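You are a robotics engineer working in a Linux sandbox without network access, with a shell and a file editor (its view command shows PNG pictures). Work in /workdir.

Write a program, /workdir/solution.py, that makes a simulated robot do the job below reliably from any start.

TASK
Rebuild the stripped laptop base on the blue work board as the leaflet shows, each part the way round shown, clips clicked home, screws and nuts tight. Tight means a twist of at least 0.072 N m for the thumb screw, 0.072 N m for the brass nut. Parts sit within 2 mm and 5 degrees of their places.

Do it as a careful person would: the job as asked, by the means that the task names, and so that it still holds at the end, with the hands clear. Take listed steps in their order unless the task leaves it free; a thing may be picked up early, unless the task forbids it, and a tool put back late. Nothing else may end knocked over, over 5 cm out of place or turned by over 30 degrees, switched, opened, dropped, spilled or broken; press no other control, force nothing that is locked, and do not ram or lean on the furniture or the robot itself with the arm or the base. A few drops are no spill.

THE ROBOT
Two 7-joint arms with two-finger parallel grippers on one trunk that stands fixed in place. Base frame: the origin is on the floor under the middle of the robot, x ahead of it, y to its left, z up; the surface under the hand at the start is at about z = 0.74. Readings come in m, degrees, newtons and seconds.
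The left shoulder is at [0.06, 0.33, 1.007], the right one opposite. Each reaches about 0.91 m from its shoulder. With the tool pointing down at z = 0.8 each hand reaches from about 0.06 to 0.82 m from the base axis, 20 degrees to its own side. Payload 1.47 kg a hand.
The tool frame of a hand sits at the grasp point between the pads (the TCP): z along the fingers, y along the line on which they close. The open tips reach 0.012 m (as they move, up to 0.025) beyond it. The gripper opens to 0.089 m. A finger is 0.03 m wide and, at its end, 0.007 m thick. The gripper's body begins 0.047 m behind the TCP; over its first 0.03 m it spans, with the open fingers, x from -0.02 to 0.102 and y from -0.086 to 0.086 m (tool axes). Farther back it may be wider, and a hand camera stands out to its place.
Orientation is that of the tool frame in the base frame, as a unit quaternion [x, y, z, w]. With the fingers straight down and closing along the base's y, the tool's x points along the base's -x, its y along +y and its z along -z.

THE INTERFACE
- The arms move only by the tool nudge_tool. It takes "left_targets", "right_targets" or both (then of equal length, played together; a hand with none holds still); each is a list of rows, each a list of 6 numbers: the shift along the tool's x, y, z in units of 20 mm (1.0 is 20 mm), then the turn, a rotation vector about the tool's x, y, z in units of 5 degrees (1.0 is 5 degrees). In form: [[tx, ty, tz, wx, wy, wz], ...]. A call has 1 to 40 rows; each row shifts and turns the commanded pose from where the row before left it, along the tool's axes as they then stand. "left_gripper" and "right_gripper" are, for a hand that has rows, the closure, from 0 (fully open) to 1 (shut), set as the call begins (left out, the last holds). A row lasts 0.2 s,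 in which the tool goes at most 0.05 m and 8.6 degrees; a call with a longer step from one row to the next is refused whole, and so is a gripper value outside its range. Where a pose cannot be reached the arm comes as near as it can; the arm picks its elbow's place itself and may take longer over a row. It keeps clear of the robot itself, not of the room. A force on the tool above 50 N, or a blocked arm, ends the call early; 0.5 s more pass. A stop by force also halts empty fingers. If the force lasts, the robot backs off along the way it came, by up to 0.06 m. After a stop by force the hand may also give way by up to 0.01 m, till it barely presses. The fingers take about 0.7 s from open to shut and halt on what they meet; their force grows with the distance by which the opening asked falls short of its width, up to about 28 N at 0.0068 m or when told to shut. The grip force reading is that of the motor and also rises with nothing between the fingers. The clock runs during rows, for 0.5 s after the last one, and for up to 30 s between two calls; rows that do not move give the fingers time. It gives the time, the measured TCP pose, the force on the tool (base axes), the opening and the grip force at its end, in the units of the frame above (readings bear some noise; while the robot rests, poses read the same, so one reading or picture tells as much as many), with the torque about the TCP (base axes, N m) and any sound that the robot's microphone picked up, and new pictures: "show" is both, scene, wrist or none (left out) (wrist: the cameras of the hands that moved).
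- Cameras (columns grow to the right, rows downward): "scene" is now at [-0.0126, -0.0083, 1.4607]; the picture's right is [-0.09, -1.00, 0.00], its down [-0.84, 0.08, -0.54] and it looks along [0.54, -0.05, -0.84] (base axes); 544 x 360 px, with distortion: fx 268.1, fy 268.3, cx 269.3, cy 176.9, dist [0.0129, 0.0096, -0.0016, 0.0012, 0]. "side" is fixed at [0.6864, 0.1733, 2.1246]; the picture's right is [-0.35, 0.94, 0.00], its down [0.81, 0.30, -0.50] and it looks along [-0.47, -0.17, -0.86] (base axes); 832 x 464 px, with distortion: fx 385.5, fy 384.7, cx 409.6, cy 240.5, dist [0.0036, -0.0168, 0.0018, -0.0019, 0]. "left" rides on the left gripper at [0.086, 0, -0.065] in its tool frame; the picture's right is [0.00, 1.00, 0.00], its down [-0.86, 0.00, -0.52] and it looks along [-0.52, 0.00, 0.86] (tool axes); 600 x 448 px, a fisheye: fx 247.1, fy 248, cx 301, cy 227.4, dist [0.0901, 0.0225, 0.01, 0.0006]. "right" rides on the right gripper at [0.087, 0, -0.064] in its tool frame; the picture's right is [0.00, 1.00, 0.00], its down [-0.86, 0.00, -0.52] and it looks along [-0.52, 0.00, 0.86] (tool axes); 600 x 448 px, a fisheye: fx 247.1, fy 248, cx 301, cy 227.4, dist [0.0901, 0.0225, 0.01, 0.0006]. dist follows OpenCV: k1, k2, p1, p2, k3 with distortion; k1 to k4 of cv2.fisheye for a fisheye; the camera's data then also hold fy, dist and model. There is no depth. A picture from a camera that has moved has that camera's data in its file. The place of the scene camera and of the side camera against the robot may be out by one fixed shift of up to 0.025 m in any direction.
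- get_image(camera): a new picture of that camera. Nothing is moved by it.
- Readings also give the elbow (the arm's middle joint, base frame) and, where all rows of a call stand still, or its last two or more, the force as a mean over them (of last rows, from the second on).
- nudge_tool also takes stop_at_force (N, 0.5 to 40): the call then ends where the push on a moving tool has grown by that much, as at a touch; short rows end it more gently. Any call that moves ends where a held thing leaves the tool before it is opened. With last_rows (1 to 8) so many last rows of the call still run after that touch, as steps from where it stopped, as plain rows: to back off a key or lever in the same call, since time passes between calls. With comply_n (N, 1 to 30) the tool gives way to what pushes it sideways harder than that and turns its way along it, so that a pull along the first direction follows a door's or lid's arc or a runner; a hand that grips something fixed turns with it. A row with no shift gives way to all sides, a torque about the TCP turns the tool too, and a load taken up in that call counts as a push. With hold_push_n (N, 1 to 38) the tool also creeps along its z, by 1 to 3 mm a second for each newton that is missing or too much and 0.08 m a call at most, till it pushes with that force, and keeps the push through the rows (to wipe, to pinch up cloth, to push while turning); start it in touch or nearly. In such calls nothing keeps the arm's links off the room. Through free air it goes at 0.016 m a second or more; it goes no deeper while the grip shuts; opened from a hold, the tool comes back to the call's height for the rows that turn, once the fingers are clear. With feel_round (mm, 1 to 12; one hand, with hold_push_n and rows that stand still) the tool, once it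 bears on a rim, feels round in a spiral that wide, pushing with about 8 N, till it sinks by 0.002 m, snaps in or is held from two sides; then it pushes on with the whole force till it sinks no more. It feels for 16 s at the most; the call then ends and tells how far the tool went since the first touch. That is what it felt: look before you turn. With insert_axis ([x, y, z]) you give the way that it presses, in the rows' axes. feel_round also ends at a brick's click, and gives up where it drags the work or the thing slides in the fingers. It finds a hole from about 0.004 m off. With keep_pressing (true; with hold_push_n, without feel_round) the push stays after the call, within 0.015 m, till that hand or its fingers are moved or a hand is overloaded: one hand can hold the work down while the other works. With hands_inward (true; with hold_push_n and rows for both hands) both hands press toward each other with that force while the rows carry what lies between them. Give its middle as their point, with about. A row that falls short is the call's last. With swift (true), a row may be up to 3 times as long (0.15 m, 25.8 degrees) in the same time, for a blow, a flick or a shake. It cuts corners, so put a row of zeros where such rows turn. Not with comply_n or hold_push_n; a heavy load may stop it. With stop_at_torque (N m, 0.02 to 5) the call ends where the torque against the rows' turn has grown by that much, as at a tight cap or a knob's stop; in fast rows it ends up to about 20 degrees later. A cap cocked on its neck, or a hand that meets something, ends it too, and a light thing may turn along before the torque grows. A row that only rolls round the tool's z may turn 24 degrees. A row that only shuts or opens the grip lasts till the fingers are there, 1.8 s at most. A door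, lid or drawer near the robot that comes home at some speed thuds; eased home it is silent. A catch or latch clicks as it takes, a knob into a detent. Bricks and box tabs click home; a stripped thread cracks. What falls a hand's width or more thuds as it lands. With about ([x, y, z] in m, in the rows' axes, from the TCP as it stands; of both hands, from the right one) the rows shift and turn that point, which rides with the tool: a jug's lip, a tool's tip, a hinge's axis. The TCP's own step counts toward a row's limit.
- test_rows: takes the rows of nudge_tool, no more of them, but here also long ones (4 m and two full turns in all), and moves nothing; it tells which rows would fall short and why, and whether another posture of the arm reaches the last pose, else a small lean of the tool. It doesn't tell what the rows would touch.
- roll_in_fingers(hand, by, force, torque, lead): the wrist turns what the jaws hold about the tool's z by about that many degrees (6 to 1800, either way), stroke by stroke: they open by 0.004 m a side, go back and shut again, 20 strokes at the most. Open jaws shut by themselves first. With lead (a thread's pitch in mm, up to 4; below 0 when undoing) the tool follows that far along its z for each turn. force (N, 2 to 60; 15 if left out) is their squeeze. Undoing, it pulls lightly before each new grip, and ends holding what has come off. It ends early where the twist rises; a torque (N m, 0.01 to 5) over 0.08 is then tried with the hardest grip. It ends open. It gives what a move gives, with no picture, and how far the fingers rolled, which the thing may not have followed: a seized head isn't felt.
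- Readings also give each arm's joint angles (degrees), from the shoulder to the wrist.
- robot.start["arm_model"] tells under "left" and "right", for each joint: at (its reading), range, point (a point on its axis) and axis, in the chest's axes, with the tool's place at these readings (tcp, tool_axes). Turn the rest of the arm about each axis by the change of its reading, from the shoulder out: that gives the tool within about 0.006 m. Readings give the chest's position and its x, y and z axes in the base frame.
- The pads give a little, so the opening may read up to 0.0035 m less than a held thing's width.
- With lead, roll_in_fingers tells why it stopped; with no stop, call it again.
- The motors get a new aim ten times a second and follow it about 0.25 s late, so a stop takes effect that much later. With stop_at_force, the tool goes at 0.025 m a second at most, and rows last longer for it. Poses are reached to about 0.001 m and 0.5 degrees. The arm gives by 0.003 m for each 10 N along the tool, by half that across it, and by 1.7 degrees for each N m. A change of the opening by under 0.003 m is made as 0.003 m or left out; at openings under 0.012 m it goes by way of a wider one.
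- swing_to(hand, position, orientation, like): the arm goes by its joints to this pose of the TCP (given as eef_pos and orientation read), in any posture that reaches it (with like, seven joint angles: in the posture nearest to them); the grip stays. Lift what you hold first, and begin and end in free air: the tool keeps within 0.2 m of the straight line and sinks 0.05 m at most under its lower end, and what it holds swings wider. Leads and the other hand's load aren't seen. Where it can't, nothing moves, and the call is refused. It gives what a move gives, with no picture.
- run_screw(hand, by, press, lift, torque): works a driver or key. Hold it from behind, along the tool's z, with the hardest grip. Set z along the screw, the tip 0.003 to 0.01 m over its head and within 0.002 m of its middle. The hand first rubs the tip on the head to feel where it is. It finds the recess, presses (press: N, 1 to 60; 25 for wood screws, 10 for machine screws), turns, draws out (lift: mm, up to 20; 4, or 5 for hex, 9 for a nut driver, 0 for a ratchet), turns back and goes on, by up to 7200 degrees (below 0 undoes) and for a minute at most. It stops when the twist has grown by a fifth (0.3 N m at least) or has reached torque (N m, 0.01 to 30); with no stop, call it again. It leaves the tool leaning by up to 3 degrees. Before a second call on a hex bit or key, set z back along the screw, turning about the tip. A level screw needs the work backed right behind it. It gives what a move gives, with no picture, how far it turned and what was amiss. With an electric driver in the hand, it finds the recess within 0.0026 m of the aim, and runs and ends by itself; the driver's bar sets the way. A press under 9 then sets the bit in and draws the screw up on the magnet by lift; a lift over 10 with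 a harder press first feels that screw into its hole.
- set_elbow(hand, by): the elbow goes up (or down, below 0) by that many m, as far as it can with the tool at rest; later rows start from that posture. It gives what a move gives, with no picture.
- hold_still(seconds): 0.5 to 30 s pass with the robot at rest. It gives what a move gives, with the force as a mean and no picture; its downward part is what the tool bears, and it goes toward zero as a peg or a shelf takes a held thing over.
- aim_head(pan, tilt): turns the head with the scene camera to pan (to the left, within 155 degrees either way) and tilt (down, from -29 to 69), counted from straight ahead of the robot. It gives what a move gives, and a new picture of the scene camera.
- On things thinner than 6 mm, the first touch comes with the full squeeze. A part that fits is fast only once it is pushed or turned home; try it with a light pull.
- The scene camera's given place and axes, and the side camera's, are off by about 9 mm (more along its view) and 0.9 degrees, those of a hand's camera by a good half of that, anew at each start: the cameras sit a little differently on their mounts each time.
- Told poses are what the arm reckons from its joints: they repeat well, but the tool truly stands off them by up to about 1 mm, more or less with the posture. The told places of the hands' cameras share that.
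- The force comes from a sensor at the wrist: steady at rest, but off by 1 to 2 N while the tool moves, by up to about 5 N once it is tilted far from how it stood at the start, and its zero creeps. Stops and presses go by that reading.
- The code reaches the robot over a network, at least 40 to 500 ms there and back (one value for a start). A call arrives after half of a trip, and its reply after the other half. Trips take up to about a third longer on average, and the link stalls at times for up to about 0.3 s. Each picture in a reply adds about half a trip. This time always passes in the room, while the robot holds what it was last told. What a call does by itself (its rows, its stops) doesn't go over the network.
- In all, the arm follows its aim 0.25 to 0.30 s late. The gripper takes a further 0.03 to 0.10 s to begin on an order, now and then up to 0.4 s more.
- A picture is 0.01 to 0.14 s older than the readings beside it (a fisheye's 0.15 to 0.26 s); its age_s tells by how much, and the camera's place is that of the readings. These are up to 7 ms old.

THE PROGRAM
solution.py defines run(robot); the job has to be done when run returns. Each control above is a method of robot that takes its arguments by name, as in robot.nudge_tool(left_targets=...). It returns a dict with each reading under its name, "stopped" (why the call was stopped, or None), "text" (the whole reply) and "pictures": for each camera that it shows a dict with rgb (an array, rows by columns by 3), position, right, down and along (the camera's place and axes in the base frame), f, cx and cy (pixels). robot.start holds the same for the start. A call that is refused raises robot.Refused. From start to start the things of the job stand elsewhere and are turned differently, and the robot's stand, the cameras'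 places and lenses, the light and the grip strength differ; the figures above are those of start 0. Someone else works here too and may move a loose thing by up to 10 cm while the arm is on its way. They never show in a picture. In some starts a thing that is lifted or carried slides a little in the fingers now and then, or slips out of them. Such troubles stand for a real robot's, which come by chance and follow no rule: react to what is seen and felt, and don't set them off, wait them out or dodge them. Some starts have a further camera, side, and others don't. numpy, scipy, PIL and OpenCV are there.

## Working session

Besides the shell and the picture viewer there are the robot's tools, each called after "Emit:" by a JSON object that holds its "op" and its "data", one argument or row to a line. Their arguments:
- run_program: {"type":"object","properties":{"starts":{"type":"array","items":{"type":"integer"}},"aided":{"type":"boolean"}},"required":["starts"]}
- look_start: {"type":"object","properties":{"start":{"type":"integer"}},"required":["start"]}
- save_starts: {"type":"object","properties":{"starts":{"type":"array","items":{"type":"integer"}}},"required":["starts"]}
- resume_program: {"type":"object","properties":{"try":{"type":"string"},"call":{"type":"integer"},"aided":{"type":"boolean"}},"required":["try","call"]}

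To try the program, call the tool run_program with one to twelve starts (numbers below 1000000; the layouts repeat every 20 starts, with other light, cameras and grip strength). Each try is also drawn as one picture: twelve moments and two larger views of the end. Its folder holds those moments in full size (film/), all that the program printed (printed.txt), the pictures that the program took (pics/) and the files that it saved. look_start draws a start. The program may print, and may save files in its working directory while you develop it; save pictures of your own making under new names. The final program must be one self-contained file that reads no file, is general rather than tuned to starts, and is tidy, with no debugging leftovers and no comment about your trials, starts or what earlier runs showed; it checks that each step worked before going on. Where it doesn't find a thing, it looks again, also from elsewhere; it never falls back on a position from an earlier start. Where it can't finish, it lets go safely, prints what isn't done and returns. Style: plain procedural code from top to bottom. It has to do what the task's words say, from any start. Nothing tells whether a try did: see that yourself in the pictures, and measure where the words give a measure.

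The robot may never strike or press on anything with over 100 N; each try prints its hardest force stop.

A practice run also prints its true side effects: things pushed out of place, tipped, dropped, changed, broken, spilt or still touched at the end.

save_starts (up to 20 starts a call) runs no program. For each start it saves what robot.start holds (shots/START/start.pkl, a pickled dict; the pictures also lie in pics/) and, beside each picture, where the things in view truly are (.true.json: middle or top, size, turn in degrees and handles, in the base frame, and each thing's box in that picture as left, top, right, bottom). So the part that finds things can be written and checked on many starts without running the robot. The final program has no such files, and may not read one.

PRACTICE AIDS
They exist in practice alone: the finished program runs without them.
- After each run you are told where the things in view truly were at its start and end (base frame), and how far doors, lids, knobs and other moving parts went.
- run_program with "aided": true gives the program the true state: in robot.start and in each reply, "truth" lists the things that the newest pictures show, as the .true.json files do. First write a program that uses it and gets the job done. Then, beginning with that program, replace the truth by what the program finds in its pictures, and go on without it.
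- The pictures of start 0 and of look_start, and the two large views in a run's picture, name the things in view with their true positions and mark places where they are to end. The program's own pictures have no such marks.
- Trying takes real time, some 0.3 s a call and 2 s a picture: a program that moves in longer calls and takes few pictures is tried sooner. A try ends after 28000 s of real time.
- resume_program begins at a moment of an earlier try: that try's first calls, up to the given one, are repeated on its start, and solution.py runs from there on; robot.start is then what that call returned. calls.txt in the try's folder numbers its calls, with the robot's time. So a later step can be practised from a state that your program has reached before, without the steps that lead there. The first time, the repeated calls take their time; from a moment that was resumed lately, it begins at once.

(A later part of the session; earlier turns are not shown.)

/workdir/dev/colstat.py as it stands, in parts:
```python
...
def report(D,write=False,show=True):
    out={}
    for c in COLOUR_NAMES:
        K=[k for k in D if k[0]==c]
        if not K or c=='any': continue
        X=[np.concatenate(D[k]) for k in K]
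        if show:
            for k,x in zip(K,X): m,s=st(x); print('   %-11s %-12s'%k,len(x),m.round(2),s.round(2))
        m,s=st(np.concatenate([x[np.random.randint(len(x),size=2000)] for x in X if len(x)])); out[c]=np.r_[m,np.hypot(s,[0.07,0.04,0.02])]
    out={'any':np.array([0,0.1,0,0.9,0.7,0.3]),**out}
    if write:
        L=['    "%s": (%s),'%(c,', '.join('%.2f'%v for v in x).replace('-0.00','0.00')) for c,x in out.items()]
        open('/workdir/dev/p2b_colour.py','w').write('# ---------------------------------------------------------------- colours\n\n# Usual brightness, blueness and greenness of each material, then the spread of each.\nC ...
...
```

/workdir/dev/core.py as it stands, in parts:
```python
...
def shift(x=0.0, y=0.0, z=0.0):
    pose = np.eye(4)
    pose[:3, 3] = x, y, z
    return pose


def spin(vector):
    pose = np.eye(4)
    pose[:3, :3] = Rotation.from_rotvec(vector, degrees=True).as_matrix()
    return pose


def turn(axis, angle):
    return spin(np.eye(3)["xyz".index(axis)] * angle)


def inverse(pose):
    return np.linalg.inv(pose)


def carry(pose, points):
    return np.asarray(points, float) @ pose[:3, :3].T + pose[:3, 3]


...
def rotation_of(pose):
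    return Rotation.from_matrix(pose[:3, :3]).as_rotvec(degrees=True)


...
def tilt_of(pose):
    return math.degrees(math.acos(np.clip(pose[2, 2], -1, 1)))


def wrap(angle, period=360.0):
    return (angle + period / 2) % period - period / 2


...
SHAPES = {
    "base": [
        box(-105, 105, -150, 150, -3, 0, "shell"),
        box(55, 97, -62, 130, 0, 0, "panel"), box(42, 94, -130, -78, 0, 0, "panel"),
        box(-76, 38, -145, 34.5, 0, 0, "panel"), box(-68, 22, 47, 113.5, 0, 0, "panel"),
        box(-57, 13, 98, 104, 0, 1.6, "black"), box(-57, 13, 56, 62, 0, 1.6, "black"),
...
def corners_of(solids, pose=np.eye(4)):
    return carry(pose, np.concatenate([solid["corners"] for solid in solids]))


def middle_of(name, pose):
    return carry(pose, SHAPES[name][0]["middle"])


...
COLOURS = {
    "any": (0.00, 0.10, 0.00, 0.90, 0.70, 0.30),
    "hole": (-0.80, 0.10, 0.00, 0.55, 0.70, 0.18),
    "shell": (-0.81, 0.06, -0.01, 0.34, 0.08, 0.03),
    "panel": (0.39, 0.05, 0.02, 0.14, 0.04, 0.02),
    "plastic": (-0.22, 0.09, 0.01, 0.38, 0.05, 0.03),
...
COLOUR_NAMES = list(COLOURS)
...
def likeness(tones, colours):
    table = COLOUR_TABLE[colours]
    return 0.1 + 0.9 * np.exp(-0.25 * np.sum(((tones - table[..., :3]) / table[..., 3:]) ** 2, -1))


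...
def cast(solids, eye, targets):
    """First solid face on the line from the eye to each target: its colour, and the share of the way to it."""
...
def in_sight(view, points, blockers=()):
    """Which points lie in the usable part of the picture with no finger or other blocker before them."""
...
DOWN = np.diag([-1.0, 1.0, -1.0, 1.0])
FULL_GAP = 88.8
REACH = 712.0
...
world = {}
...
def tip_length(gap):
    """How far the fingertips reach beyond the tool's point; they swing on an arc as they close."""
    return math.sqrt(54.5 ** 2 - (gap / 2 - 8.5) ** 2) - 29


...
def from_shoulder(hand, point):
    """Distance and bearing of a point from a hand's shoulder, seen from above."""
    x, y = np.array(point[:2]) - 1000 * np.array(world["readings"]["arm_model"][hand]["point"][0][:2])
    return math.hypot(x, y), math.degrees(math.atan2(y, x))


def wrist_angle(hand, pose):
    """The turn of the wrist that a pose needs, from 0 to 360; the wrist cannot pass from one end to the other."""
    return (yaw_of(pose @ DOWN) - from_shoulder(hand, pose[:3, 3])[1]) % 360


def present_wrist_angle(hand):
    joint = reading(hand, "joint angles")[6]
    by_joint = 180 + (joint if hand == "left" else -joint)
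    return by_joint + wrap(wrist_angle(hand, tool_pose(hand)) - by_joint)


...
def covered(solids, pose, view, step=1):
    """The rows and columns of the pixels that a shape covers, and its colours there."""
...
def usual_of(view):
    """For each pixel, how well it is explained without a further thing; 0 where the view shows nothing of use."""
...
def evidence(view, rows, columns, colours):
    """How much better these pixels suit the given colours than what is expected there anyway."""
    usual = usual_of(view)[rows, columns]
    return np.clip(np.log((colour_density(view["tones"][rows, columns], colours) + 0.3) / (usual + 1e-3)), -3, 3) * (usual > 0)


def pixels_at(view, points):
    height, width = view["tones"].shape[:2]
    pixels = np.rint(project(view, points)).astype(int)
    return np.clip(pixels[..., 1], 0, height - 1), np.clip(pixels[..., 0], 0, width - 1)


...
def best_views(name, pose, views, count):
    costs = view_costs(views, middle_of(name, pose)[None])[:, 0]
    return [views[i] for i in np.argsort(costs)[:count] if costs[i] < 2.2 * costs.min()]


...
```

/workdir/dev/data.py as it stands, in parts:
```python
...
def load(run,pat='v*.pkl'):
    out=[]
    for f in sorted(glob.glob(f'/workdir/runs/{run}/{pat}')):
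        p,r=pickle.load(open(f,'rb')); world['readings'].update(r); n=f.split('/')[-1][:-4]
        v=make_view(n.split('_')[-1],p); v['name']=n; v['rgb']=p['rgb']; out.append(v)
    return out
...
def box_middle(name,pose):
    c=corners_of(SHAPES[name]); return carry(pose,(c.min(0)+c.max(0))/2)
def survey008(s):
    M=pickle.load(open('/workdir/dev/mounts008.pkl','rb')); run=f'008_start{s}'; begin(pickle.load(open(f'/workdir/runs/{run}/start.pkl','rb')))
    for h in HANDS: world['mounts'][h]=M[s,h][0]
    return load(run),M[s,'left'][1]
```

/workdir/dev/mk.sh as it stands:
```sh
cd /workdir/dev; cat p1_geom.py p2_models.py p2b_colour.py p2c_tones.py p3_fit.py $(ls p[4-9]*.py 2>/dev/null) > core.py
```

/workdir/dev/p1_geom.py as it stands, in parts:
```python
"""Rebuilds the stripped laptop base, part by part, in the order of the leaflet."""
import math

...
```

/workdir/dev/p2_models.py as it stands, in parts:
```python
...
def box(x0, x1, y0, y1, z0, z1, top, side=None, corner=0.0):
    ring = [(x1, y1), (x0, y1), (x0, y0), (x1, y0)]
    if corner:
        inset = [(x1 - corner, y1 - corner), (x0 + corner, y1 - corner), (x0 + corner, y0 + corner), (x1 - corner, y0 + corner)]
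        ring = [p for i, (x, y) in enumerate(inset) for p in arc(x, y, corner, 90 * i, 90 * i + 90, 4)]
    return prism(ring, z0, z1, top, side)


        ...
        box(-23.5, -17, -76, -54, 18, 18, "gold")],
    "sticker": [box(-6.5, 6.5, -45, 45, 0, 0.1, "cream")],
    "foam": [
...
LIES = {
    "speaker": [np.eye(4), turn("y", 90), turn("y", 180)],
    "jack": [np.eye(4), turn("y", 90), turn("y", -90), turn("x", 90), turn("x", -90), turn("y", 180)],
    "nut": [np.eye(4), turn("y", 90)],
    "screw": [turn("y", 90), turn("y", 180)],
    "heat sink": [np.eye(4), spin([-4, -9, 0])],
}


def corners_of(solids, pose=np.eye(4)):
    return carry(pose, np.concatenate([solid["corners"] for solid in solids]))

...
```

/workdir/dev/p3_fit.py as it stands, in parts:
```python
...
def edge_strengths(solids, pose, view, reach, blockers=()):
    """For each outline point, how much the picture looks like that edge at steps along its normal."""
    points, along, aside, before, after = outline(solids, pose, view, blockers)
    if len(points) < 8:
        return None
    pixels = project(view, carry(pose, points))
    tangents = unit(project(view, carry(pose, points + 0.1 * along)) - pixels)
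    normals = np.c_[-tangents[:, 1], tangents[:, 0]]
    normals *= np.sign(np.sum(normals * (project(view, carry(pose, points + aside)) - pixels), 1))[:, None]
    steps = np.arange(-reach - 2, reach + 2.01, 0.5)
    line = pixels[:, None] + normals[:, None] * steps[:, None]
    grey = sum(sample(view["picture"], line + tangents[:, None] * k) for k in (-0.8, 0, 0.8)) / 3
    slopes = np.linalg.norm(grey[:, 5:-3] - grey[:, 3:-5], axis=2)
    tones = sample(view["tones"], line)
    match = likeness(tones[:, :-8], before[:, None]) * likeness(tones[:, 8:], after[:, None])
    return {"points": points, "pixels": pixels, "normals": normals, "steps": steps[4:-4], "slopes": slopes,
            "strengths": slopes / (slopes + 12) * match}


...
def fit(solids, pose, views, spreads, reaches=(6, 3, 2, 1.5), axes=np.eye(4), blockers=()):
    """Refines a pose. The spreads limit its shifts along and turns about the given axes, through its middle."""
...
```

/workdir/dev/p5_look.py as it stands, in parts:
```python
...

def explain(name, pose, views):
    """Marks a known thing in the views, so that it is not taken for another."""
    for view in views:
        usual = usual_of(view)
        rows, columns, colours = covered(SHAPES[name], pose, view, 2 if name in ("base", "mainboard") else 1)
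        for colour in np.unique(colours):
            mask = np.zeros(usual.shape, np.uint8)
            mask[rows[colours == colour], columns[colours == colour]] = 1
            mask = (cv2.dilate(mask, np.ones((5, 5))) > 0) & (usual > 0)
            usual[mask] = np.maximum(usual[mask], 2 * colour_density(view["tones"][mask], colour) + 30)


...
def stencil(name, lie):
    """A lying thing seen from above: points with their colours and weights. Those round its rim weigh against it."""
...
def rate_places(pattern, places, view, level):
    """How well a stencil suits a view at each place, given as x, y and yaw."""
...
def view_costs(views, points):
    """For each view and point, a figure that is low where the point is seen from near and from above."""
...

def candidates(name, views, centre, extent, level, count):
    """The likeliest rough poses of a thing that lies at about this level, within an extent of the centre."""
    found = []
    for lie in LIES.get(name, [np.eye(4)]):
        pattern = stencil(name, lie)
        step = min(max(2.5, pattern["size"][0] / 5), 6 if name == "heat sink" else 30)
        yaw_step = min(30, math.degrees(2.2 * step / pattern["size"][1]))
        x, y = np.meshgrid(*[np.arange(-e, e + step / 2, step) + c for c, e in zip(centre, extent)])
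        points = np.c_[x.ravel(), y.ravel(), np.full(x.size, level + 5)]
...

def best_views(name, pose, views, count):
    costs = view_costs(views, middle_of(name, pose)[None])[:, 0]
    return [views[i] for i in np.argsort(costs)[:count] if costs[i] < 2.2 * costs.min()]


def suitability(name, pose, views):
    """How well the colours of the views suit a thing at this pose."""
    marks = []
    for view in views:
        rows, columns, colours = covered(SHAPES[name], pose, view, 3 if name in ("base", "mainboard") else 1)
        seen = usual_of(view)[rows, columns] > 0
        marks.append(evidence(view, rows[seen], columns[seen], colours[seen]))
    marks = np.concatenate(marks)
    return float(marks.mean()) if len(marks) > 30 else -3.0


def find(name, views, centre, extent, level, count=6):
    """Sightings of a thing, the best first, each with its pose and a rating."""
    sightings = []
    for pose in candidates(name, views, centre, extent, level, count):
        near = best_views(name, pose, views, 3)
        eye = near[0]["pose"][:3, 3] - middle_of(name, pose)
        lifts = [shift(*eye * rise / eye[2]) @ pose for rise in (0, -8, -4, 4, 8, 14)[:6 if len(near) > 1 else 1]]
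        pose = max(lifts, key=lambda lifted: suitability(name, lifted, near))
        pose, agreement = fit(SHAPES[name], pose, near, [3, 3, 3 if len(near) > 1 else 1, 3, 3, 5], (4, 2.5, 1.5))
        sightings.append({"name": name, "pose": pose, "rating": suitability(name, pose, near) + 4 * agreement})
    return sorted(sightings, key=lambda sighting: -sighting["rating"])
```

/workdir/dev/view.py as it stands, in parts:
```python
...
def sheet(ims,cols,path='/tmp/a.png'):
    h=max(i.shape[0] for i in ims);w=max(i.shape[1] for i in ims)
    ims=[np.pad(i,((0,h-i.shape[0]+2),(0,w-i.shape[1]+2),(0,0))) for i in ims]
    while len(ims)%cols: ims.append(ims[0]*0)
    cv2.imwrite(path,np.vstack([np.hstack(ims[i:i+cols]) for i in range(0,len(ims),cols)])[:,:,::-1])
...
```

View /tmp/a.png

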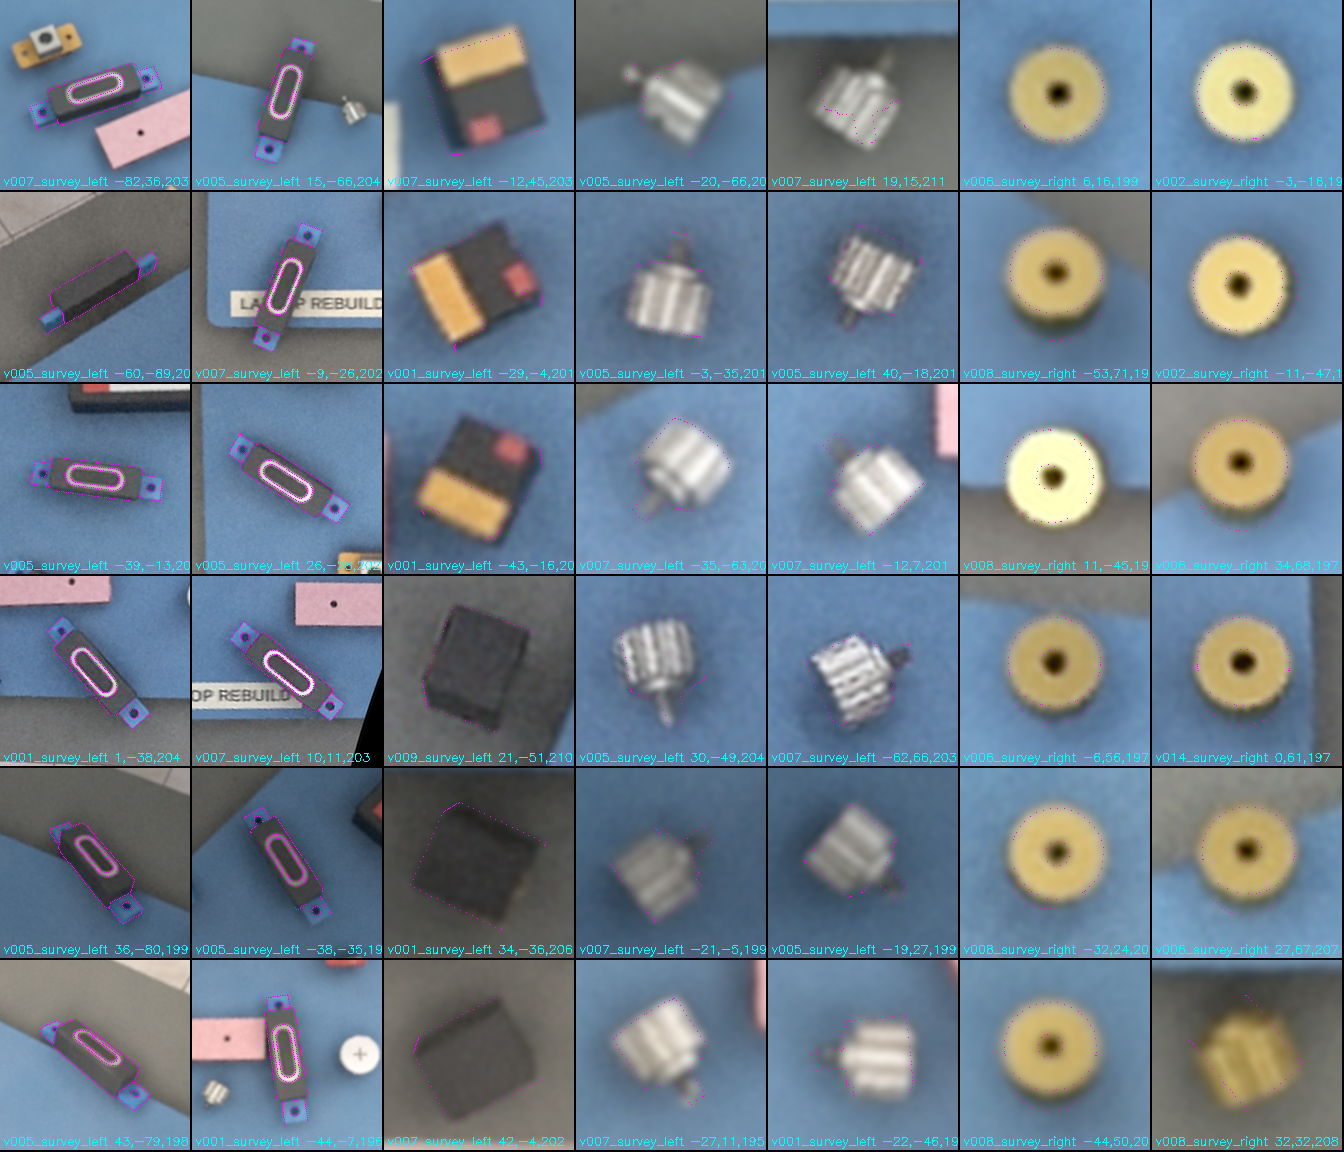

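```bash
cd /workdir/dev; cat > cs2.py <<'EOF'
from data import *
from collections import defaultdict
def gather(D,name,T,v,key):
    rows,cols,col=covered(SHAPES[name],T,v)
    if len(rows)<100: return
    ok=usual_of(v)[rows,cols]>0; img=np.full(v['tones'].shape[:2],-1); img[rows[ok],cols[ok]]=col[ok]
    for c in np.unique(col[ok]):
        m=(img==c).astype(np.uint8); e=cv2.erode(m,np.ones((3,3)))>0
        if e.sum()<0.3*m.sum(): e=cv2.erode(m,np.ones((2,2)))>0
        x=v['tones'][e]
        if len(x)>2: D[COLOUR_NAMES[c],name,key].append(x[np.random.randint(len(x),size=min(80,3*len(x)))])
def st(x):
    q=np.percentile(x,[7,50,93],axis=0); return (q[0]+q[2]+2*q[1])/4,(q[2]-q[0])/2.95
if __name__=='__main__':
    D=defaultdict(list)
    for s in (0,2,3,4,5,9):
        Vs,B=survey008(s)
        for name,p in pickle.load(open(f'gt008_{s}.pkl','rb')):
            for v in best_views(name,p,Vs,4 if name!='base' else 10): gather(D,name,p,v,s)
        for v in Vs:
            P=np.random.rand(3000,3)*[330,860,0]+[-195,-425,-3]; P=carry(B,P); ok=in_sight(v,P)&(np.linalg.norm(P-v['pose'][:3,3],axis=1)<300); x=v['tones'][pixels_at(v,P[ok])]
            if len(x): D['board','-',s].append(x[x[:,1]>0.45][:80])
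            P=np.r_[np.random.rand(500,3)*[330,40,0]+[-195,445,-11],np.random.rand(500,3)*[330,40,0]+[-195,-480,-11],np.random.rand(500,3)*[25,800,0]+[-230,-400,-11]]; P=carry(B,P); ok=in_sight(v,P)&(np.linalg.norm(P-v['pose'][:3,3],axis=1)<300)
            if ok.sum(): D['table','-',s].append(v['tones'][pixels_at(v,P[ok])][:80])
    pickle.dump(D,open('col1.pkl','wb'))
    for c in COLOUR_NAMES[1:]:
        names=sorted({k[1] for k in D if k[0]==c})
        if names: print(c,COLOURS[c])
        for n in names:
            x=np.concatenate([a for k in D if k[:2]==(c,n) for a in D[k]]); m,sp=st(x); print('     %-12s'%n,m,sp)
EOF
python cs2.py
```

```text
hole (-0.8, 0.1, 0.0, 0.55, 0.7, 0.18)
     foam         [-0.25 -0.2  -0.24] [0.57 0.13 0.08]
     heat sink    [-0.36  0.31 -0.01] [0.37 0.15 0.02]
     nut          [-1.15 -1.07  0.32] [0.61 0.34 0.18]
     port card    [-0.55 -0.38 -0.34] [0.31 0.37 0.13]
     speaker      [-0.76  1.14  0.07] [0.28 0.3  0.07]
     switch card  [-0.57 -0.64  0.06] [0.36 0.23 0.08]
shell (-0.81, 0.06, -0.01, 0.34, 0.08, 0.03)
     base         [-0.87  0.04 -0.01] [0.4  0.06 0.02]
panel (0.39, 0.05, 0.02, 0.14, 0.04, 0.02)
     base         [0.34 0.05 0.02] [0.1  0.02 0.01]
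plastic (-0.22, 0.09, 0.01, 0.38, 0.05, 0.03)
     base         [-0.37  0.08  0.01] [0.37 0.03 0.01]
     mainboard    [-0.15  0.08  0.02] [0.36 0.05 0.02]
casing (0.39, 0.11, 0.03, 0.12, 0.05, 0.02)
     fan          [0.43 0.13 0.02] [0.08 0.04 0.02]
black (-0.85, 0.26, 0.0, 0.42, 0.19, 0.03)
     base         [-0.69  0.11  0.  ] [0.13 0.04 0.02]
     battery      [-0.84  0.28 -0.02] [0.48 0.17 0.03]
     drive        [-1.36  0.6  -0.01] [0.47 0.18 0.05]
     fan          [-1.04  0.15  0.01] [0.5  0.08 0.03]
     jack         [-0.94  0.2  -0.01] [0.33 0.2  0.04]
     memory       [-0.58  0.16  0.03] [0.08 0.03 0.05]
     speaker      [-0.71  0.22 -0.  ] [0.25 0.09 0.02]
     switch card  [-0.79  0.09 -0.  ] [0.15 0.05 0.02]
bed (-0.67, 0.19, 0.08, 0.44, 0.08, 0.13)
     mainboard    [-0.45  0.15  0.  ] [0.09 0.02 0.02]
cream (0.25, -0.09, 0.07, 0.38, 0.13, 0.05)
     fan          [ 0.25 -0.06  0.06] [0.16 0.13 0.03]
     mainboard    [0.49 0.06 0.04] [0.13 0.11 0.03]
blue (0.03, 0.96, 0.06, 0.23, 0.14, 0.04)
     drive        [0.21 0.95 0.07] [0.08 0.17 0.04]
     radio card   [0.06 0.89 0.04] [0.07 0.13 0.03]
     speaker      [-0.16  0.99  0.05] [0.23 0.11 0.03]
trim (0.36, 0.1, 0.01, 0.26, 0.05, 0.02)
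     speaker      [0.26 0.12 0.01] [0.23 0.02 0.01]
steel (0.08, 0.1, 0.04, 0.48, 0.21, 0.11)
     cell         [ 0.42  0.21 -0.02] [0.16 0.04 0.01]
     heat sink    [ 0.48  0.14 -0.  ] [0.1  0.04 0.01]
     mainboard    [0.13 0.18 0.09] [0.48 0.06 0.13]
     port card    [ 0.22 -0.02 -0.05] [0.45 0.2  0.08]
     switch card  [0.2  0.04 0.01] [0.33 0.1  0.01]
knurl (-0.07, 0.2, 0.01, 0.38, 0.16, 0.02)
     screw        [0.13 0.16 0.01] [0.33 0.08 0.01]
white (0.56, 0.17, 0.0, 0.15, 0.04, 0.02)
     battery      [0.54 0.15 0.  ] [0.11 0.01 0.01]
     cell         [ 0.59  0.18 -0.01] [0.09 0.02 0.01]
     drive        [ 0.59  0.17 -0.  ] [0.15 0.02 0.01]
     processor    [ 0.53  0.19 -0.01] [0.06 0.02 0.01]
     radio card   [ 0.48  0.19 -0.01] [0.13 0.04 0.01]
gold (0.23, -0.38, 0.15, 0.25, 0.18, 0.05)
     battery      [ 0.17 -0.33  0.14] [0.2  0.12 0.03]
     drive        [ 0.01 -0.12  0.06] [0.23 0.21 0.05]
     mainboard    [ 0.3  -0.34  0.15] [0.11 0.17 0.03]
     memory       [ 0.08 -0.32  0.19] [0.14 0.09 0.03]
     processor    [ 0.24 -0.47  0.13] [0.06 0.19 0.05]
orange (0.07, -0.72, 0.15, 0.21, 0.17, 0.05)
     jack         [ 0.22 -0.65  0.14] [0.05 0.13 0.04]
     switch card  [-0.   -0.72  0.15] [0.12 0.13 0.04]
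red (-0.17, -0.59, -0.35, 0.19, 0.21, 0.08)
     battery      [-0.13 -0.79 -0.41] [0.05 0.06 0.03]
     jack         [-0.11 -0.44 -0.28] [0.1  0.08 0.04]
     port card    [-0.15 -0.52 -0.31] [0.27 0.25 0.1 ]
green (-0.13, 0.28, 0.3, 0.27, 0.09, 0.09)
     mainboard    [-0.02  0.28  0.3 ] [0.21 0.07 0.13]
     memory       [-0.28  0.32  0.3 ] [0.15 0.11 0.08]
     processor    [-0.14  0.34  0.34] [0.07 0.06 0.06]
ring (0.09, -0.16, 0.02, 0.38, 0.27, 0.03)
     mainboard    [ 0.03 -0.15  0.02] [0.35 0.18 0.04]
copper (0.05, -0.59, -0.03, 0.29, 0.16, 0.03)
     heat sink    [ 0.13 -0.47 -0.01] [0.23 0.2  0.03]
fins (-0.77, -0.33, -0.09, 0.37, 0.36, 0.06)
     heat sink    [-0.87 -0.38 -0.09] [0.44 0.28 0.06]
brass (-0.21, -0.53, 0.3, 0.55, 0.12, 0.17)
     base         [-0.07 -0.49  0.19] [0.46 0.17 0.04]
     mainboard    [-0.45 -0.35  0.33] [0.53 0.22 0.17]
     nut          [ 0.07 -0.42  0.16] [0.2  0.17 0.03]
pink (0.28, -0.07, -0.17, 0.28, 0.05, 0.02)
     foam         [ 0.4  -0.06 -0.16] [0.09 0.04 0.01]
board (-0.22, 0.73, 0.02, 0.21, 0.06, 0.02)
     -            [-0.07  0.73  0.02] [0.15 0.04 0.01]
table (-0.22, 0.1, 0.02, 0.2, 0.06, 0.02)
     -            [-0.14  0.22  0.01] [0.12 0.15 0.01]
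dull brass (-0.66, 0.02, 0.14, 0.14, 0.23, 0.06)
     nut          [-0.63 -0.01  0.12] [0.24 0.3  0.06]
```

```bash
cd /workdir/dev; python - <<'EOF'
import re
s=open('p2b_colour.py').read()
for k,v in {'black':(-0.75,0.2,0,0.33,0.13,0.03),'bed':(-0.5,0.16,0.02,0.25,0.06,0.06),'knurl':(0.08,0.17,0.01,0.36,0.1,0.02),'brass':(0.0,-0.45,0.18,0.4,0.18,0.07),'board':(-0.1,0.73,0.02,0.2,0.06,0.02),'table':(-0.16,0.11,0.01,0.17,0.06,0.02),'pink':(0.35,-0.06,-0.16,0.2,.05,.02),'cream':(0.35,0,0.05,0.25,0.13,0.04),'trim':(0.2,0.12,0.01,0.3,0.05,0.02),'dull brass':(-0.45,-0.2,0.14,0.35,0.3,0.06),'steel':(0.2,0.1,0.02,0.42,0.15,0.06),'shell':(-0.85,0.05,-0.01,0.38,0.07,0.03)}.items():
    s=re.sub(r'"%s": \(.*\),'%k,'"%s": (%s),'%(k,', '.join('%.2f'%x for x in v)),s)
open('p2b_colour.py','w').write(s)
EOF
sh mk.sh; cat > t.py <<'EOF'
from data import *
ims=[]
for s,i in ((0,6),(4,0),(2,4)):
    Vs,B=survey008(s); v=Vs[i]; r,c=np.indices((448,600))
    ims.append(v['rgb']); e=evidence(v,r,c,COLOUR_NAMES.index('black')); e2=evidence(v,r,c,COLOUR_NAMES.index('knurl'))
    ims.append(np.dstack([e*40+125,e2*40+125,e*0+100]).astype(np.uint8))
V.sheet(ims,2)
EOF
python t.py
```

```text
(no output)
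```

View /tmp/a.png

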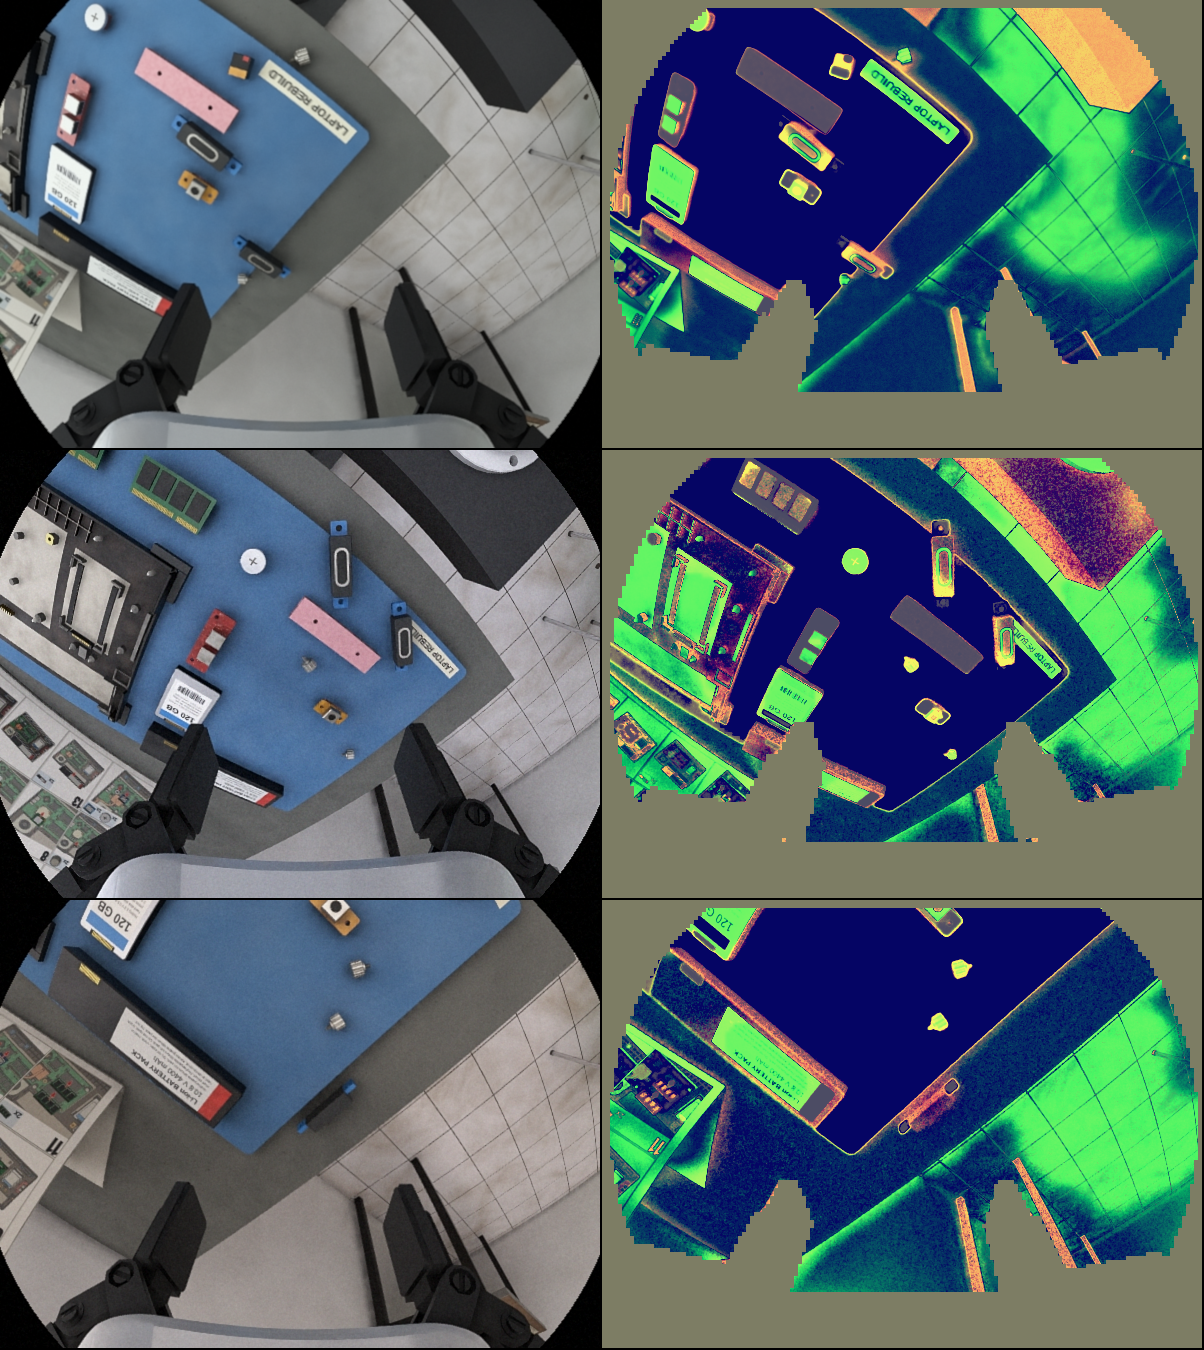

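```bash
cd /workdir/dev; python - <<'EOF'
s=open('p5_look.py').read()
old=s[s.index('def suitability'):]
new='''def suitability(name, pose, views):
    """How well the colours of the views suit a thing at this pose, less how far its main colour spills over its rim."""
    step = 3 if name in ("base", "mainboard", "battery") else 1
    marks, spills = [], []
    for view in views:
        rows, columns, colours = covered(SHAPES[name], pose, view, step)
        seen = usual_of(view)[rows, columns] > 0
        if seen.sum() > 15:
            mask = np.ones(view["usual"].shape, np.uint8)
            mask[rows, columns] = 0
            away = cv2.distanceTransform(mask, cv2.DIST_L2, 3)
            marks.append(evidence(view, rows[seen], columns[seen], colours[seen]))
            spills.append(evidence(view, *np.nonzero((away > 1.5 + step) & (away < 4 + step)), np.bincount(colours).argmax()))
    return float(np.concatenate(marks).mean() - np.maximum(np.concatenate(spills), 0).mean()) if marks else -3.0


def find(name, views, centre, extent, level, count=6):
    """Sightings of a thing, the best first, each with its pose and a rating."""
    sightings = []
    for pose in candidates(name, views, centre, extent, level, count):
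        near = best_views(name, pose, views, 3)
        eye = near[0]["pose"][:3, 3] - middle_of(name, pose)
        lifts = [shift(*eye * rise / eye[2]) @ pose for rise in (0, -8, -4, 4, 8, 14)[:6 if len(near) > 1 else 1]]
        pose = max(lifts, key=lambda lifted: suitability(name, lifted, near))
        pose, agreement = fit(SHAPES[name], pose, near, [3, 3, 3 if len(near) > 1 else 1, 3, 3, 5], (4, 2.5, 1.5))
        sightings.append({"name": name, "pose": pose, "rating": suitability(name, pose, near) + 4 * agreement})
    return sorted(sightings, key=lambda sighting: -sighting["rating"])


'''
s=s.replace(old,new).replace('def explain(name, pose, views):','def explain(name, pose, views, sure=30.0):').replace('colour) + 30)','colour) + sure)')
open('p5_look.py','w').write(s)
s=open('p3_fit.py').read()
s=s.replace('''    match = likeness(tones[:, :-8], before[:, None]) * likeness(tones[:, 8:], after[:, None])
''','''    match = 1.0
    for near, far, colours, beyond in ((tones[:, :-8], tones[:, 8:], before, after), (tones[:, 8:], tones[:, :-8], after, before)):
        match = match * likeness(near, colours[:, None])
        match[beyond == 0] *= 1.05 - 0.6 * likeness(far[beyond == 0], colours[beyond == 0, None])
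''')
open('p3_fit.py','w').write(s)
EOF
sh mk.sh; cat > tf.py <<'EOF'
from data import *
COUNT={'mainboard':1,'battery':1,'drive':1,'fan':1,'heat sink':1,'foam':1,'memory':2,'port card':1,'switch card':1,'processor':1,'radio card':1,'cell':1,'speaker':2,'sticker':1,'nut':2,'jack':1,'screw':2}
LEV={'mainboard':762,'heat sink':748,'memory':756,'port card':756,'switch card':756,'processor':756,'radio card':756,'cell':756}
for s in map(int,sys.argv[1:]):
    Vs,B=survey008(s); T=pickle.load(open(f'gt008_{s}.pkl','rb')); t=time.time(); explain('base',B,Vs,3000); ims=[]; found=[]
    for name,n in COUNT.items():
        S=find(name,Vs,carry(B,[-45,0,0])[:2],(185,470),LEV.get(name,748),8+6*n); got=[]
        for x in S:
            if len(got)<n+1 and all(math.dist(middle_of(name,x['pose']),middle_of(name,g['pose']))>max(14,0.6*np.ptp(corners_of(SHAPES[name]),axis=0).max()*(name not in('speaker',))) for g in got): got.append(x)
        line=''; bad=len(got)<n
        for i,g in enumerate(got):
            c=box_middle(name,g['pose']); tt=[u[1] for u in T if u[0]==name]
            if i>=n: line+=' | next %.1f'%g['rating']; bad|=g['rating']>got[i-1]['rating']-1.3; continue
            explain(name,g['pose'],Vs,300); found.append(g)
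            if tt:
                u=min(tt,key=lambda u:math.dist(box_middle(name,u),c)); d=c-box_middle(name,u); e=inverse(u)@g['pose']; ang=tilt_of(e) if name in('nut','screw','cell') else min(np.linalg.norm(rotation_of(e@turn('z',a))) for a in ((0,180) if name in('speaker','switch card','foam') else (0,)))
                line+=' | %.1f d=%s ang %.0f'%(g['rating'],d.round(1),ang); bad|=np.linalg.norm(d)>2.5 or ang>8 or g['rating']<3.3
            else: line+=' | %.1f at %s'%(g['rating'],c.round())
        if bad: print(s,'  %-11s'%name,line)
    print(s,'time %.0f'%(time.time()-t))
EOF
(python tf.py 0 2 3 > /tmp/o1 2>&1 &  python tf.py 4 5 9 > /tmp/o2 2>&1; wait); cat /tmp/o1 /tmp/o2
```

```text
0   battery      | 3.2 d=[ 0. -0. -0.] ang 0
0   screw        | 3.4 d=[ 1.1 -2.4  2.5] ang 90 | 3.3 d=[ 0.4 -0.8  1.8] ang 131
0 time 24
2   speaker      | 4.8 d=[ 0. -0. -0.] ang 0 | 2.7 d=[ -2.8 -11.6   7.4] ang 88 | next 2.1
2   screw        | 4.9 d=[-0.   0.1  0. ] ang 1 | 4.5 d=[ 2.6 -1.3  2.2] ang 91 | next 0.4
2 time 24
3   fan          | 3.6 d=[ 5.9 -3.9 -0.8] ang 89
3   screw        | 4.3 d=[-2.4 -2.   1.2] ang 90 | 4.2 d=[2.7 0.6 2.2] ang 89 | next 1.3
3 time 24
4   foam         | 5.6 d=[ 1.6  4.1 -5.8] ang 3 | next -0.1
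4   speaker      | 4.8 d=[ 0.  -0.2  0.3] ang 1 | 0.7 d=[-19.3  30.3   0.5] ang 39 | next 0.1
4   nut          | 5.2 d=[ 0.  -0.1 -0.2] ang 0 | 4.3 d=[0.1 0.1 0.4] ang 91 | next 1.1
4   jack         | 4.8 d=[ 1.4 -0.3  0.4] ang 94 | next 3.6
4   screw        | 4.5 d=[-2.7  1.3  0.5] ang 90 | 4.3 d=[1.  2.7 0.9] ang 89 | next 3.2
4 time 25
5   jack         | 3.8 d=[ 0.2  0.3 -0.3] ang 88 | next 1.2
5   screw        | 5.1 d=[-2.4  2.1  3. ] ang 90 | 5.0 d=[1.6 2.6 2. ] ang 90 | next 0.7
5 time 27
9   speaker      | 4.3 d=[ 0.   0.  -0.1] ang 0 | 2.4 d=[-0.4 -2.3  2.1] ang 62 | next 1.0
9   nut          | 4.7 d=[-1.5 -0.4 -3.4] ang 91 | 4.5 d=[ 0.2 -0.2  0.3] ang 89 | next 1.4
9   jack         | 4.5 d=[ 0.2  0.1 -0.4] ang 178 | next 1.6
9   screw        | 5.1 d=[2.8 1.7 1.8] ang 89 | 4.4 d=[ 1.7 -2.3  1.1] ang 90 | next -0.0
9 time 24
```

```bash
cd /workdir/dev; python - <<'EOF'
s=open('p5_look.py').read()
a=s.index('def candidates'); b=s.index('def best_views')
s=s[:a]+'''def candidates(name, views, centre, extent, level, count, variety=2):
    """The likeliest rough poses of a thing that lies at about this level, within an extent of the centre.

    For each way of lying it gives up to count poses, and up to variety of them at any one spot."""
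    poses = []
    for lie in LIES.get(name, [np.eye(4)]):
        pattern = stencil(name, lie)
        step = min(max(2.5, pattern["size"][0] / 5), 6 if name == "heat sink" else 30)
        steps = np.array([step, step, min(30, math.degrees(2.2 * step / pattern["size"][1]))])
        x, y = np.meshgrid(*[np.arange(-e, e + step / 2, step) + c for c, e in zip(centre, extent)])
        points = np.c_[x.ravel(), y.ravel(), np.full(x.size, level + 5)]
        costs = view_costs(views, points)
        found, chosen = [], []
        for number, view in enumerate(views):
            mine = points[(costs.argmin(0) == number) & (costs.min(0) < 1e4)]
            spots = mine[:, None] + np.array([(u, v, 0) for u in (-1, 0, 1) for v in (-1, 0, 1)]) * step * 1.2
            marks = np.max([evidence(view, *pixels_at(view, spots), c) for c in set(pattern["colours"])], 0)
            mine = mine[np.mean(marks > 0.4, 1) > 0.4]
            places = np.array([(*point[:2], yaw) for point in mine for yaw in np.arange(0, 360, steps[2])]).reshape(-1, 3)
            if len(places):
                ratings = np.concatenate([rate_places(pattern, places[i:i + 2000], view, level) for i in range(0, len(places), 2000)])
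                found += [(ratings[i], places[i], view) for i in np.argsort(-ratings)[:1000] if ratings[i] > -0.3]
        for _, place, view in sorted(found, key=lambda item: -item[0]):
            near = [other for other in chosen if math.dist(other[:2], place[:2]) < 5 + 0.55 * pattern["size"][1]]
            if len(chosen) < count and len(near) < variety and all(abs(wrap(other[2] - place[2], PERIODS.get(name, 360))) > 55 for other in near):
                chosen.append(place)
                for share in 0.5 ** np.arange(1, math.log2(step) + 1):
                    trials = place + share * steps * (np.indices((5, 5, 3)).reshape(3, -1).T - [2, 2, 1])
                    place = trials[rate_places(pattern, trials, view, level).argmax()]
                poses.append(shift(*place[:2], level) @ turn("z", place[2]) @ pattern["lie"])
    return poses


'''+s[b:]
a=s.index('def find(')
s=s[:a]+'''def sighting_of(name, pose, views):
    """Fits a thing to the views, from a rough pose, and rates the result."""
    eye = views[0]["pose"][:3, 3] - middle_of(name, pose)
    if len(views) > 1:
        lifts = [shift(*eye * rise / eye[2]) @ pose for rise in (0, -8, -4, 4, 8, 14)]
        pose = max(lifts, key=lambda lifted: suitability(name, lifted, views[1:]))
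    reach = max(3.5, 2.5 * views[0]["f"] / np.linalg.norm(eye))
    pose, agreement = fit(SHAPES[name], pose, views, [3, 3, 3, 6, 6, 6] if len(views) > 1 else [3, 3, 1, 3, 3, 6], (reach, reach, 2.5, 1.5))
    return {"name": name, "pose": pose, "rating": suitability(name, pose, views) + 4 * agreement}


def find(name, views, centre, extent, level, count=4, variety=2):
    """Sightings of a thing, the best first."""
    poses = candidates(name, views, centre, extent, level, count, variety)
    return sorted((sighting_of(name, pose, best_views(name, pose, views, 3)) for pose in poses), key=lambda sighting: -sighting["rating"])


'''
open('p5_look.py','w').write(s)
s=open('p2_models.py').read()
s=s.replace('''    "speaker": [np.eye(4), turn("y", 90), turn("y", 180)],''','''    "speaker": [np.eye(4), turn("y", 25), turn("y", 90)],''')
s=s.replace('''    "screw": [turn("y", 90), turn("y", 180)],
''','''    "screw": [turn("y", 90)],
''').replace('''spin([-4, -9, 0])],
}
''','''spin([-4, -9, 0])],
}

# The turn about its own upright axis after which a thing looks the same again, if less than a full turn.
PERIODS = {"switch card": 180, "foam": 180, "sticker": 180}
''')
open('p2_models.py','w').write(s)
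EOF
sh mk.sh; sed -i 's/LEV.get(name,748),8+6\*n)/LEV.get(name,748),2+3*n,4 if name=="fan" else 2)/' tf.py; (python tf.py 0 2 3 > /tmp/o1 2>&1 &  python tf.py 4 5 9 > /tmp/o2 2>&1; wait); cat /tmp/o1 /tmp/o2
```

```text
0   battery      | 3.2 d=[ 0. -0.  0.] ang 0
0   screw        | 3.4 d=[-0.1 -0.   0.1] ang 5 | 3.2 d=[-0.1 -0.4  0.6] ang 135
0 time 20
2   cell         | 6.2 d=[-0.1  0.2  1.2] ang 9 | next 2.0
2   speaker      | 4.8 d=[ 0. -0. -0.] ang 0 | 2.3 d=[ -4.  -12.9   8.8] ang 178 | next -1.4
2 time 21
3   fan          | 3.9 d=[ 6.  -4.4 -0.9] ang 90
3 time 21
4   foam         | 5.6 d=[ 1.6  4.  -5.6] ang 5 | next -0.1
4   memory       | 4.5 d=[-0. -0. -0.] ang 0 | 3.2 d=[-4.6  0.   0.4] ang 180
4   jack         | 4.6 d=[ 0.   0.  -0.1] ang 180 | next 0.8
4   screw        | 4.5 d=[-0.2 -0.2  0.3] ang 6 | 3.7 d=[ 3.   3.3 -0.3] ang 127 | next 0.8
4 time 22
5   jack         | 4.3 d=[ 0.2  0.9 -1. ] ang 92 | next 1.2
5   screw        | 5.4 d=[-0.1  0.  -0.4] ang 1 | 4.1 d=[-1.8  2.6  2. ] ang 143 | next 0.9
5 time 23
9   nut          | 5.4 d=[-0.  -0.2 -0.1] ang 2 | 4.7 d=[-0.9  1.2  0.2] ang 70 | next 1.3
9   screw        | 5.8 d=[0.1 0.1 0.1] ang 3 | 4.4 d=[-0.4 -0.2 -1.5] ang 11 | next -0.1
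9 time 20
```

```bash
cd /workdir/dev; cat >> p5_look.py <<'EOF'
def examine(name, views, point, extent=14):
    """Sightings of the thing at a point, the best first, with all the poses that look alike tried out."""
    sightings = find(name, views, point[:2], (extent, extent), point[2] - SHAPES[name][0]["middle"][2], 2, 2)
    if sightings:
        pose, middle = sightings[0]["pose"], shift(*SHAPES[name][0]["middle"])
        near = best_views(name, pose, views, 4)
        for change in LOOKALIKES.get(name, [turn("z", 180)]):
            other = pose @ middle @ change @ inverse(middle)
            if name in ("screw", "nut"):
                other = shift(*middle_of(name, pose)) @ change @ inverse(middle)
            sightings.append(sighting_of(name, other, near))
    return sorted(sightings, key=lambda sighting: -sighting["rating"])


EOF
python - <<'EOF'
s=open('p2_models.py').read()
s=s.replace('''"sticker": 180}
''','''"sticker": 180}

# Turns after which a thing looks much the same, so that they have to be tried out.
QUARTERS = [turn("z", angle) for angle in (90, 180, 270)]
LOOKALIKES = {
    "fan": QUARTERS, "processor": QUARTERS, "radio card": QUARTERS, "switch card": [], "cell": [],
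    "heat sink": [spin([8, 0, 0]), spin([-8, 0, 0]), spin([0, 8, 0]), spin([0, -8, 0])],
    "speaker": [turn("y", angle) for angle in (25, -25, 90, -90, 180)],
    "jack": [spin(vector) for vector in Rotation.create_group("O").as_rotvec(degrees=True)],
    "screw": [turn("z", angle) @ turn("y", 90) for angle in range(0, 360, 30)] + [np.eye(4), turn("y", 180)],
    "nut": [turn("z", angle) @ turn("y", 90) for angle in range(0, 180, 30)] + [np.eye(4)],
}
''').replace('''    "sticker": [box''','''    "board": [box(-198, 138, -430, 440, -11, -3, "board")],
    "sticker": [box''')
open('p2_models.py','w').write(s)
EOF
cat > p7_plan.py <<'EOF'
# ---------------------------------------------------------------- what goes where, and how it is held

# Each part, what it is fitted to, its place there, and how high the guides or pegs stand above its seat.
STEPS = [
    ("fan", "base", (68, -104, 0), 11.4),
    ("speaker", "base", (-90, 100, 0), 9),
    ("speaker", "base", (-90, -100, 0), 9),
    ("drive", "base", (-22, 80, 1.6), 4),
    ("switch card", "base", (35, 85, 4.4), 6),
    ("port card", "base", (-25, 134, 4.4), 6),
    ("jack", "base", (36.3, 138.5, 0), 4.5),
    ("mainboard", "base", (-18, -58, 7), 8),
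    ("screw", "mainboard", (-46, 80, 1.6), 5),
    ("screw", "mainboard", (46, -8, 1.6), 5),
    ("processor", "mainboard", (10, -34, 4.6), 3),
    ("heat sink", "mainboard", (10, -34, 7), 12),
    ("nut", "mainboard", (10, -6, 9), 8),
    ("nut", "mainboard", (10, -62, 9), 8),
    ("memory", "mainboard", (24, 38, 4.6), 2),
    ("memory", "mainboard", (-28, 38, 4.6), 2),
    ("cell", "mainboard", (-32, -59, 3.6), 2),
    ("radio card", "mainboard", (-34, -26, 4.6), 2),
    ("battery", "base", (76, 34, 0), 7),
]

# Grips in the part's frame, the best first: x, y and height of the fingertips, bearing of the closing line, width.
GRIPS = {
    "fan": [(0, 0, 5.7, 90, 56), (0, 0, 7.2, 90, 56)],
    "speaker": [(0, y, z, 0, 16) for z in (5.5, 8.5) for y in (0, 7, -7)] + [(0, 0, 9.7, 90, 48)],
    "drive": [(0, 0, 2, 90, 54), (0, 0, 4.5, 90, 54)],
    "switch card": [(0, 0, 3.2, 0, 14)],
    "port card": [(0, 4, 2.8, 90, 14)],
    "jack": [(-4, 0, 6, 90, 16), (0, -7, 7.4, 0, 14), (-9, 0, 6, 90, 16)],
    "mainboard": [(-24, 28, 2.1, 0, 30)],
    "processor": [(0, 0, 0.2, 0, 35)],
    "heat sink": [(2, 0, 2.5, 90, 5.4)],
    "nut": [(0, 0, 4, angle, 12.4) for angle in range(0, 180, 30)],
    "memory": [(0, 0, 0.8, 0, 30)],
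    "cell": [(0, 0, 1.5, angle, 20) for angle in (0, 90)],
    "radio card": [(0, 0, 0, 90, 30)],
    "battery": [(0, 0, 9, 0, 47), (0, 30, 9, 0, 47)],
}

# How far above the board each part is likely to lie.
RESTS = {"mainboard": 14, "memory": 8, "port card": 8, "switch card": 8, "processor": 8, "radio card": 8, "cell": 8}


def level_of_board():
    return world["base"]["pose"][2, 3] - 3


def heights_under(points, without=None):
    """The top of whatever stands under each point."""
    tops = np.full(len(points), level_of_board() - 8)
    eye = points.mean(0) + [0, 0, 1e5]
    for thing in [{"name": "board", "pose": world["base"]["pose"]}] + world["things"]:
        if thing is not without:
            back = inverse(thing["pose"])
            shares = cast(thing.get("solids") or SHAPES[thing["name"]], carry(back, eye), carry(back, points))[1]
            hit = np.isfinite(shares)
            tops[hit] = np.maximum(tops[hit], eye[2] + shares[hit] * (points[hit, 2] - eye[2]))
    return tops


def finger_points(width, gap, margin):
    """Points on the space that the fingertips sweep as they close from a gap to a width, in the tool's frame."""
    xs = np.linspace(-15 - margin, 15 + margin, 13)
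    ys = np.linspace(width / 2 + 1, gap / 2 + 7 + margin, 6)
    tip = tip_length(width)
    points = [(x, y, tip) for x in xs for y in ys] + [(x, y, tip - back) for x in xs[[0, -1]] for y in ys for back in (5, 10, 20, 30)]
    return np.array([(x, side * y, z) for x, y, z in points for side in (1, -1)])


def crowding(tool, width, gap, without):
    """A cost for fingers that would come down on or close to something."""
    cost = 0.0
    for margin, above, weight in ((0.5, 0.2, 30), (2.5, 0.2, 2)):
        points = carry(tool, finger_points(width, gap, margin))
        depths = heights_under(points, without) + above - points[:, 2]
        cost += weight * (np.clip(depths.max(), 0, 1) + np.mean(np.clip(depths, 0, 4)))
    return cost


def strain(hand, tool):
    """A cost for a pose at or beyond the limits of an arm."""
    distance = from_shoulder(hand, tool[:3, 3] - 150 * tool[:3, 2] * [1, 1, 0])[0]
    return 2 * max(distance - REACH, 0) + 0.02 * max(distance - 600, 0) + 5 * max(abs(wrist_angle(hand, tool) - 180) - 168, 0)


def grip_pose(grip, flip):
    """The tool's pose in the frame of the part that it holds."""
    x, y, tip, bearing, width = grip
    return shift(x, y, tip + tip_length(width - 1)) @ turn("z", bearing + 90 + flip) @ DOWN


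def plan_grasp(thing, seat, hands):
    """The best way to take a thing so that the same hand can put it on its seat."""
    name, plans = thing["name"], []
    for hand, (rank, grip), flip in itertools.product(hands, enumerate(GRIPS[name]), (0, 180)):
        held = grip_pose(grip, flip)
        tool = thing["pose"] @ held
        turns = {"speaker": (0, 180), "nut": range(0, 360, 30)}.get(name, (0,))
        ends = [seat @ turn("z", angle) for angle in turns]
        twists = [abs(wrist_angle(hand, end @ held) - wrist_angle(hand, tool)) for end in ends]
        cost, end = min(((strain(hand, end @ held) + twist / 90, end) for end, twist in zip(ends, twists)), key=lambda c: c[0])
        cost += strain(hand, tool) + 0.6 * rank * (name != "nut") + abs(wrist_angle(hand, tool) - present_wrist_angle(hand)) / 90
        plans.append({"hand": hand, "grip": grip, "held": held, "tool": tool, "seat": inverse(seat) @ end, "width": grip[4], "cost": cost})
    return least_crowded(plans, thing)


def least_crowded(plans, thing):
    best = {"cost": np.inf}
    for plan in sorted(plans, key=lambda plan: plan["cost"]):
        for play, extra in ((9, 0), (6, 0.7), (3.5, 2.5)):
            if plan["cost"] + extra < best["cost"]:
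                gap = min(plan["width"] + play, FULL_GAP)
                cost = plan["cost"] + extra + crowding(plan["tool"], plan["width"], gap, thing)
                if cost < best["cost"]:
                    best = {**plan, "cost": cost, "gap": gap}
    return best


EOF
sed -i 's/^import math$/import itertools\nimport math/' p1_geom.py; sh mk.sh; python -c "import core"
```

```text
(no output)
```

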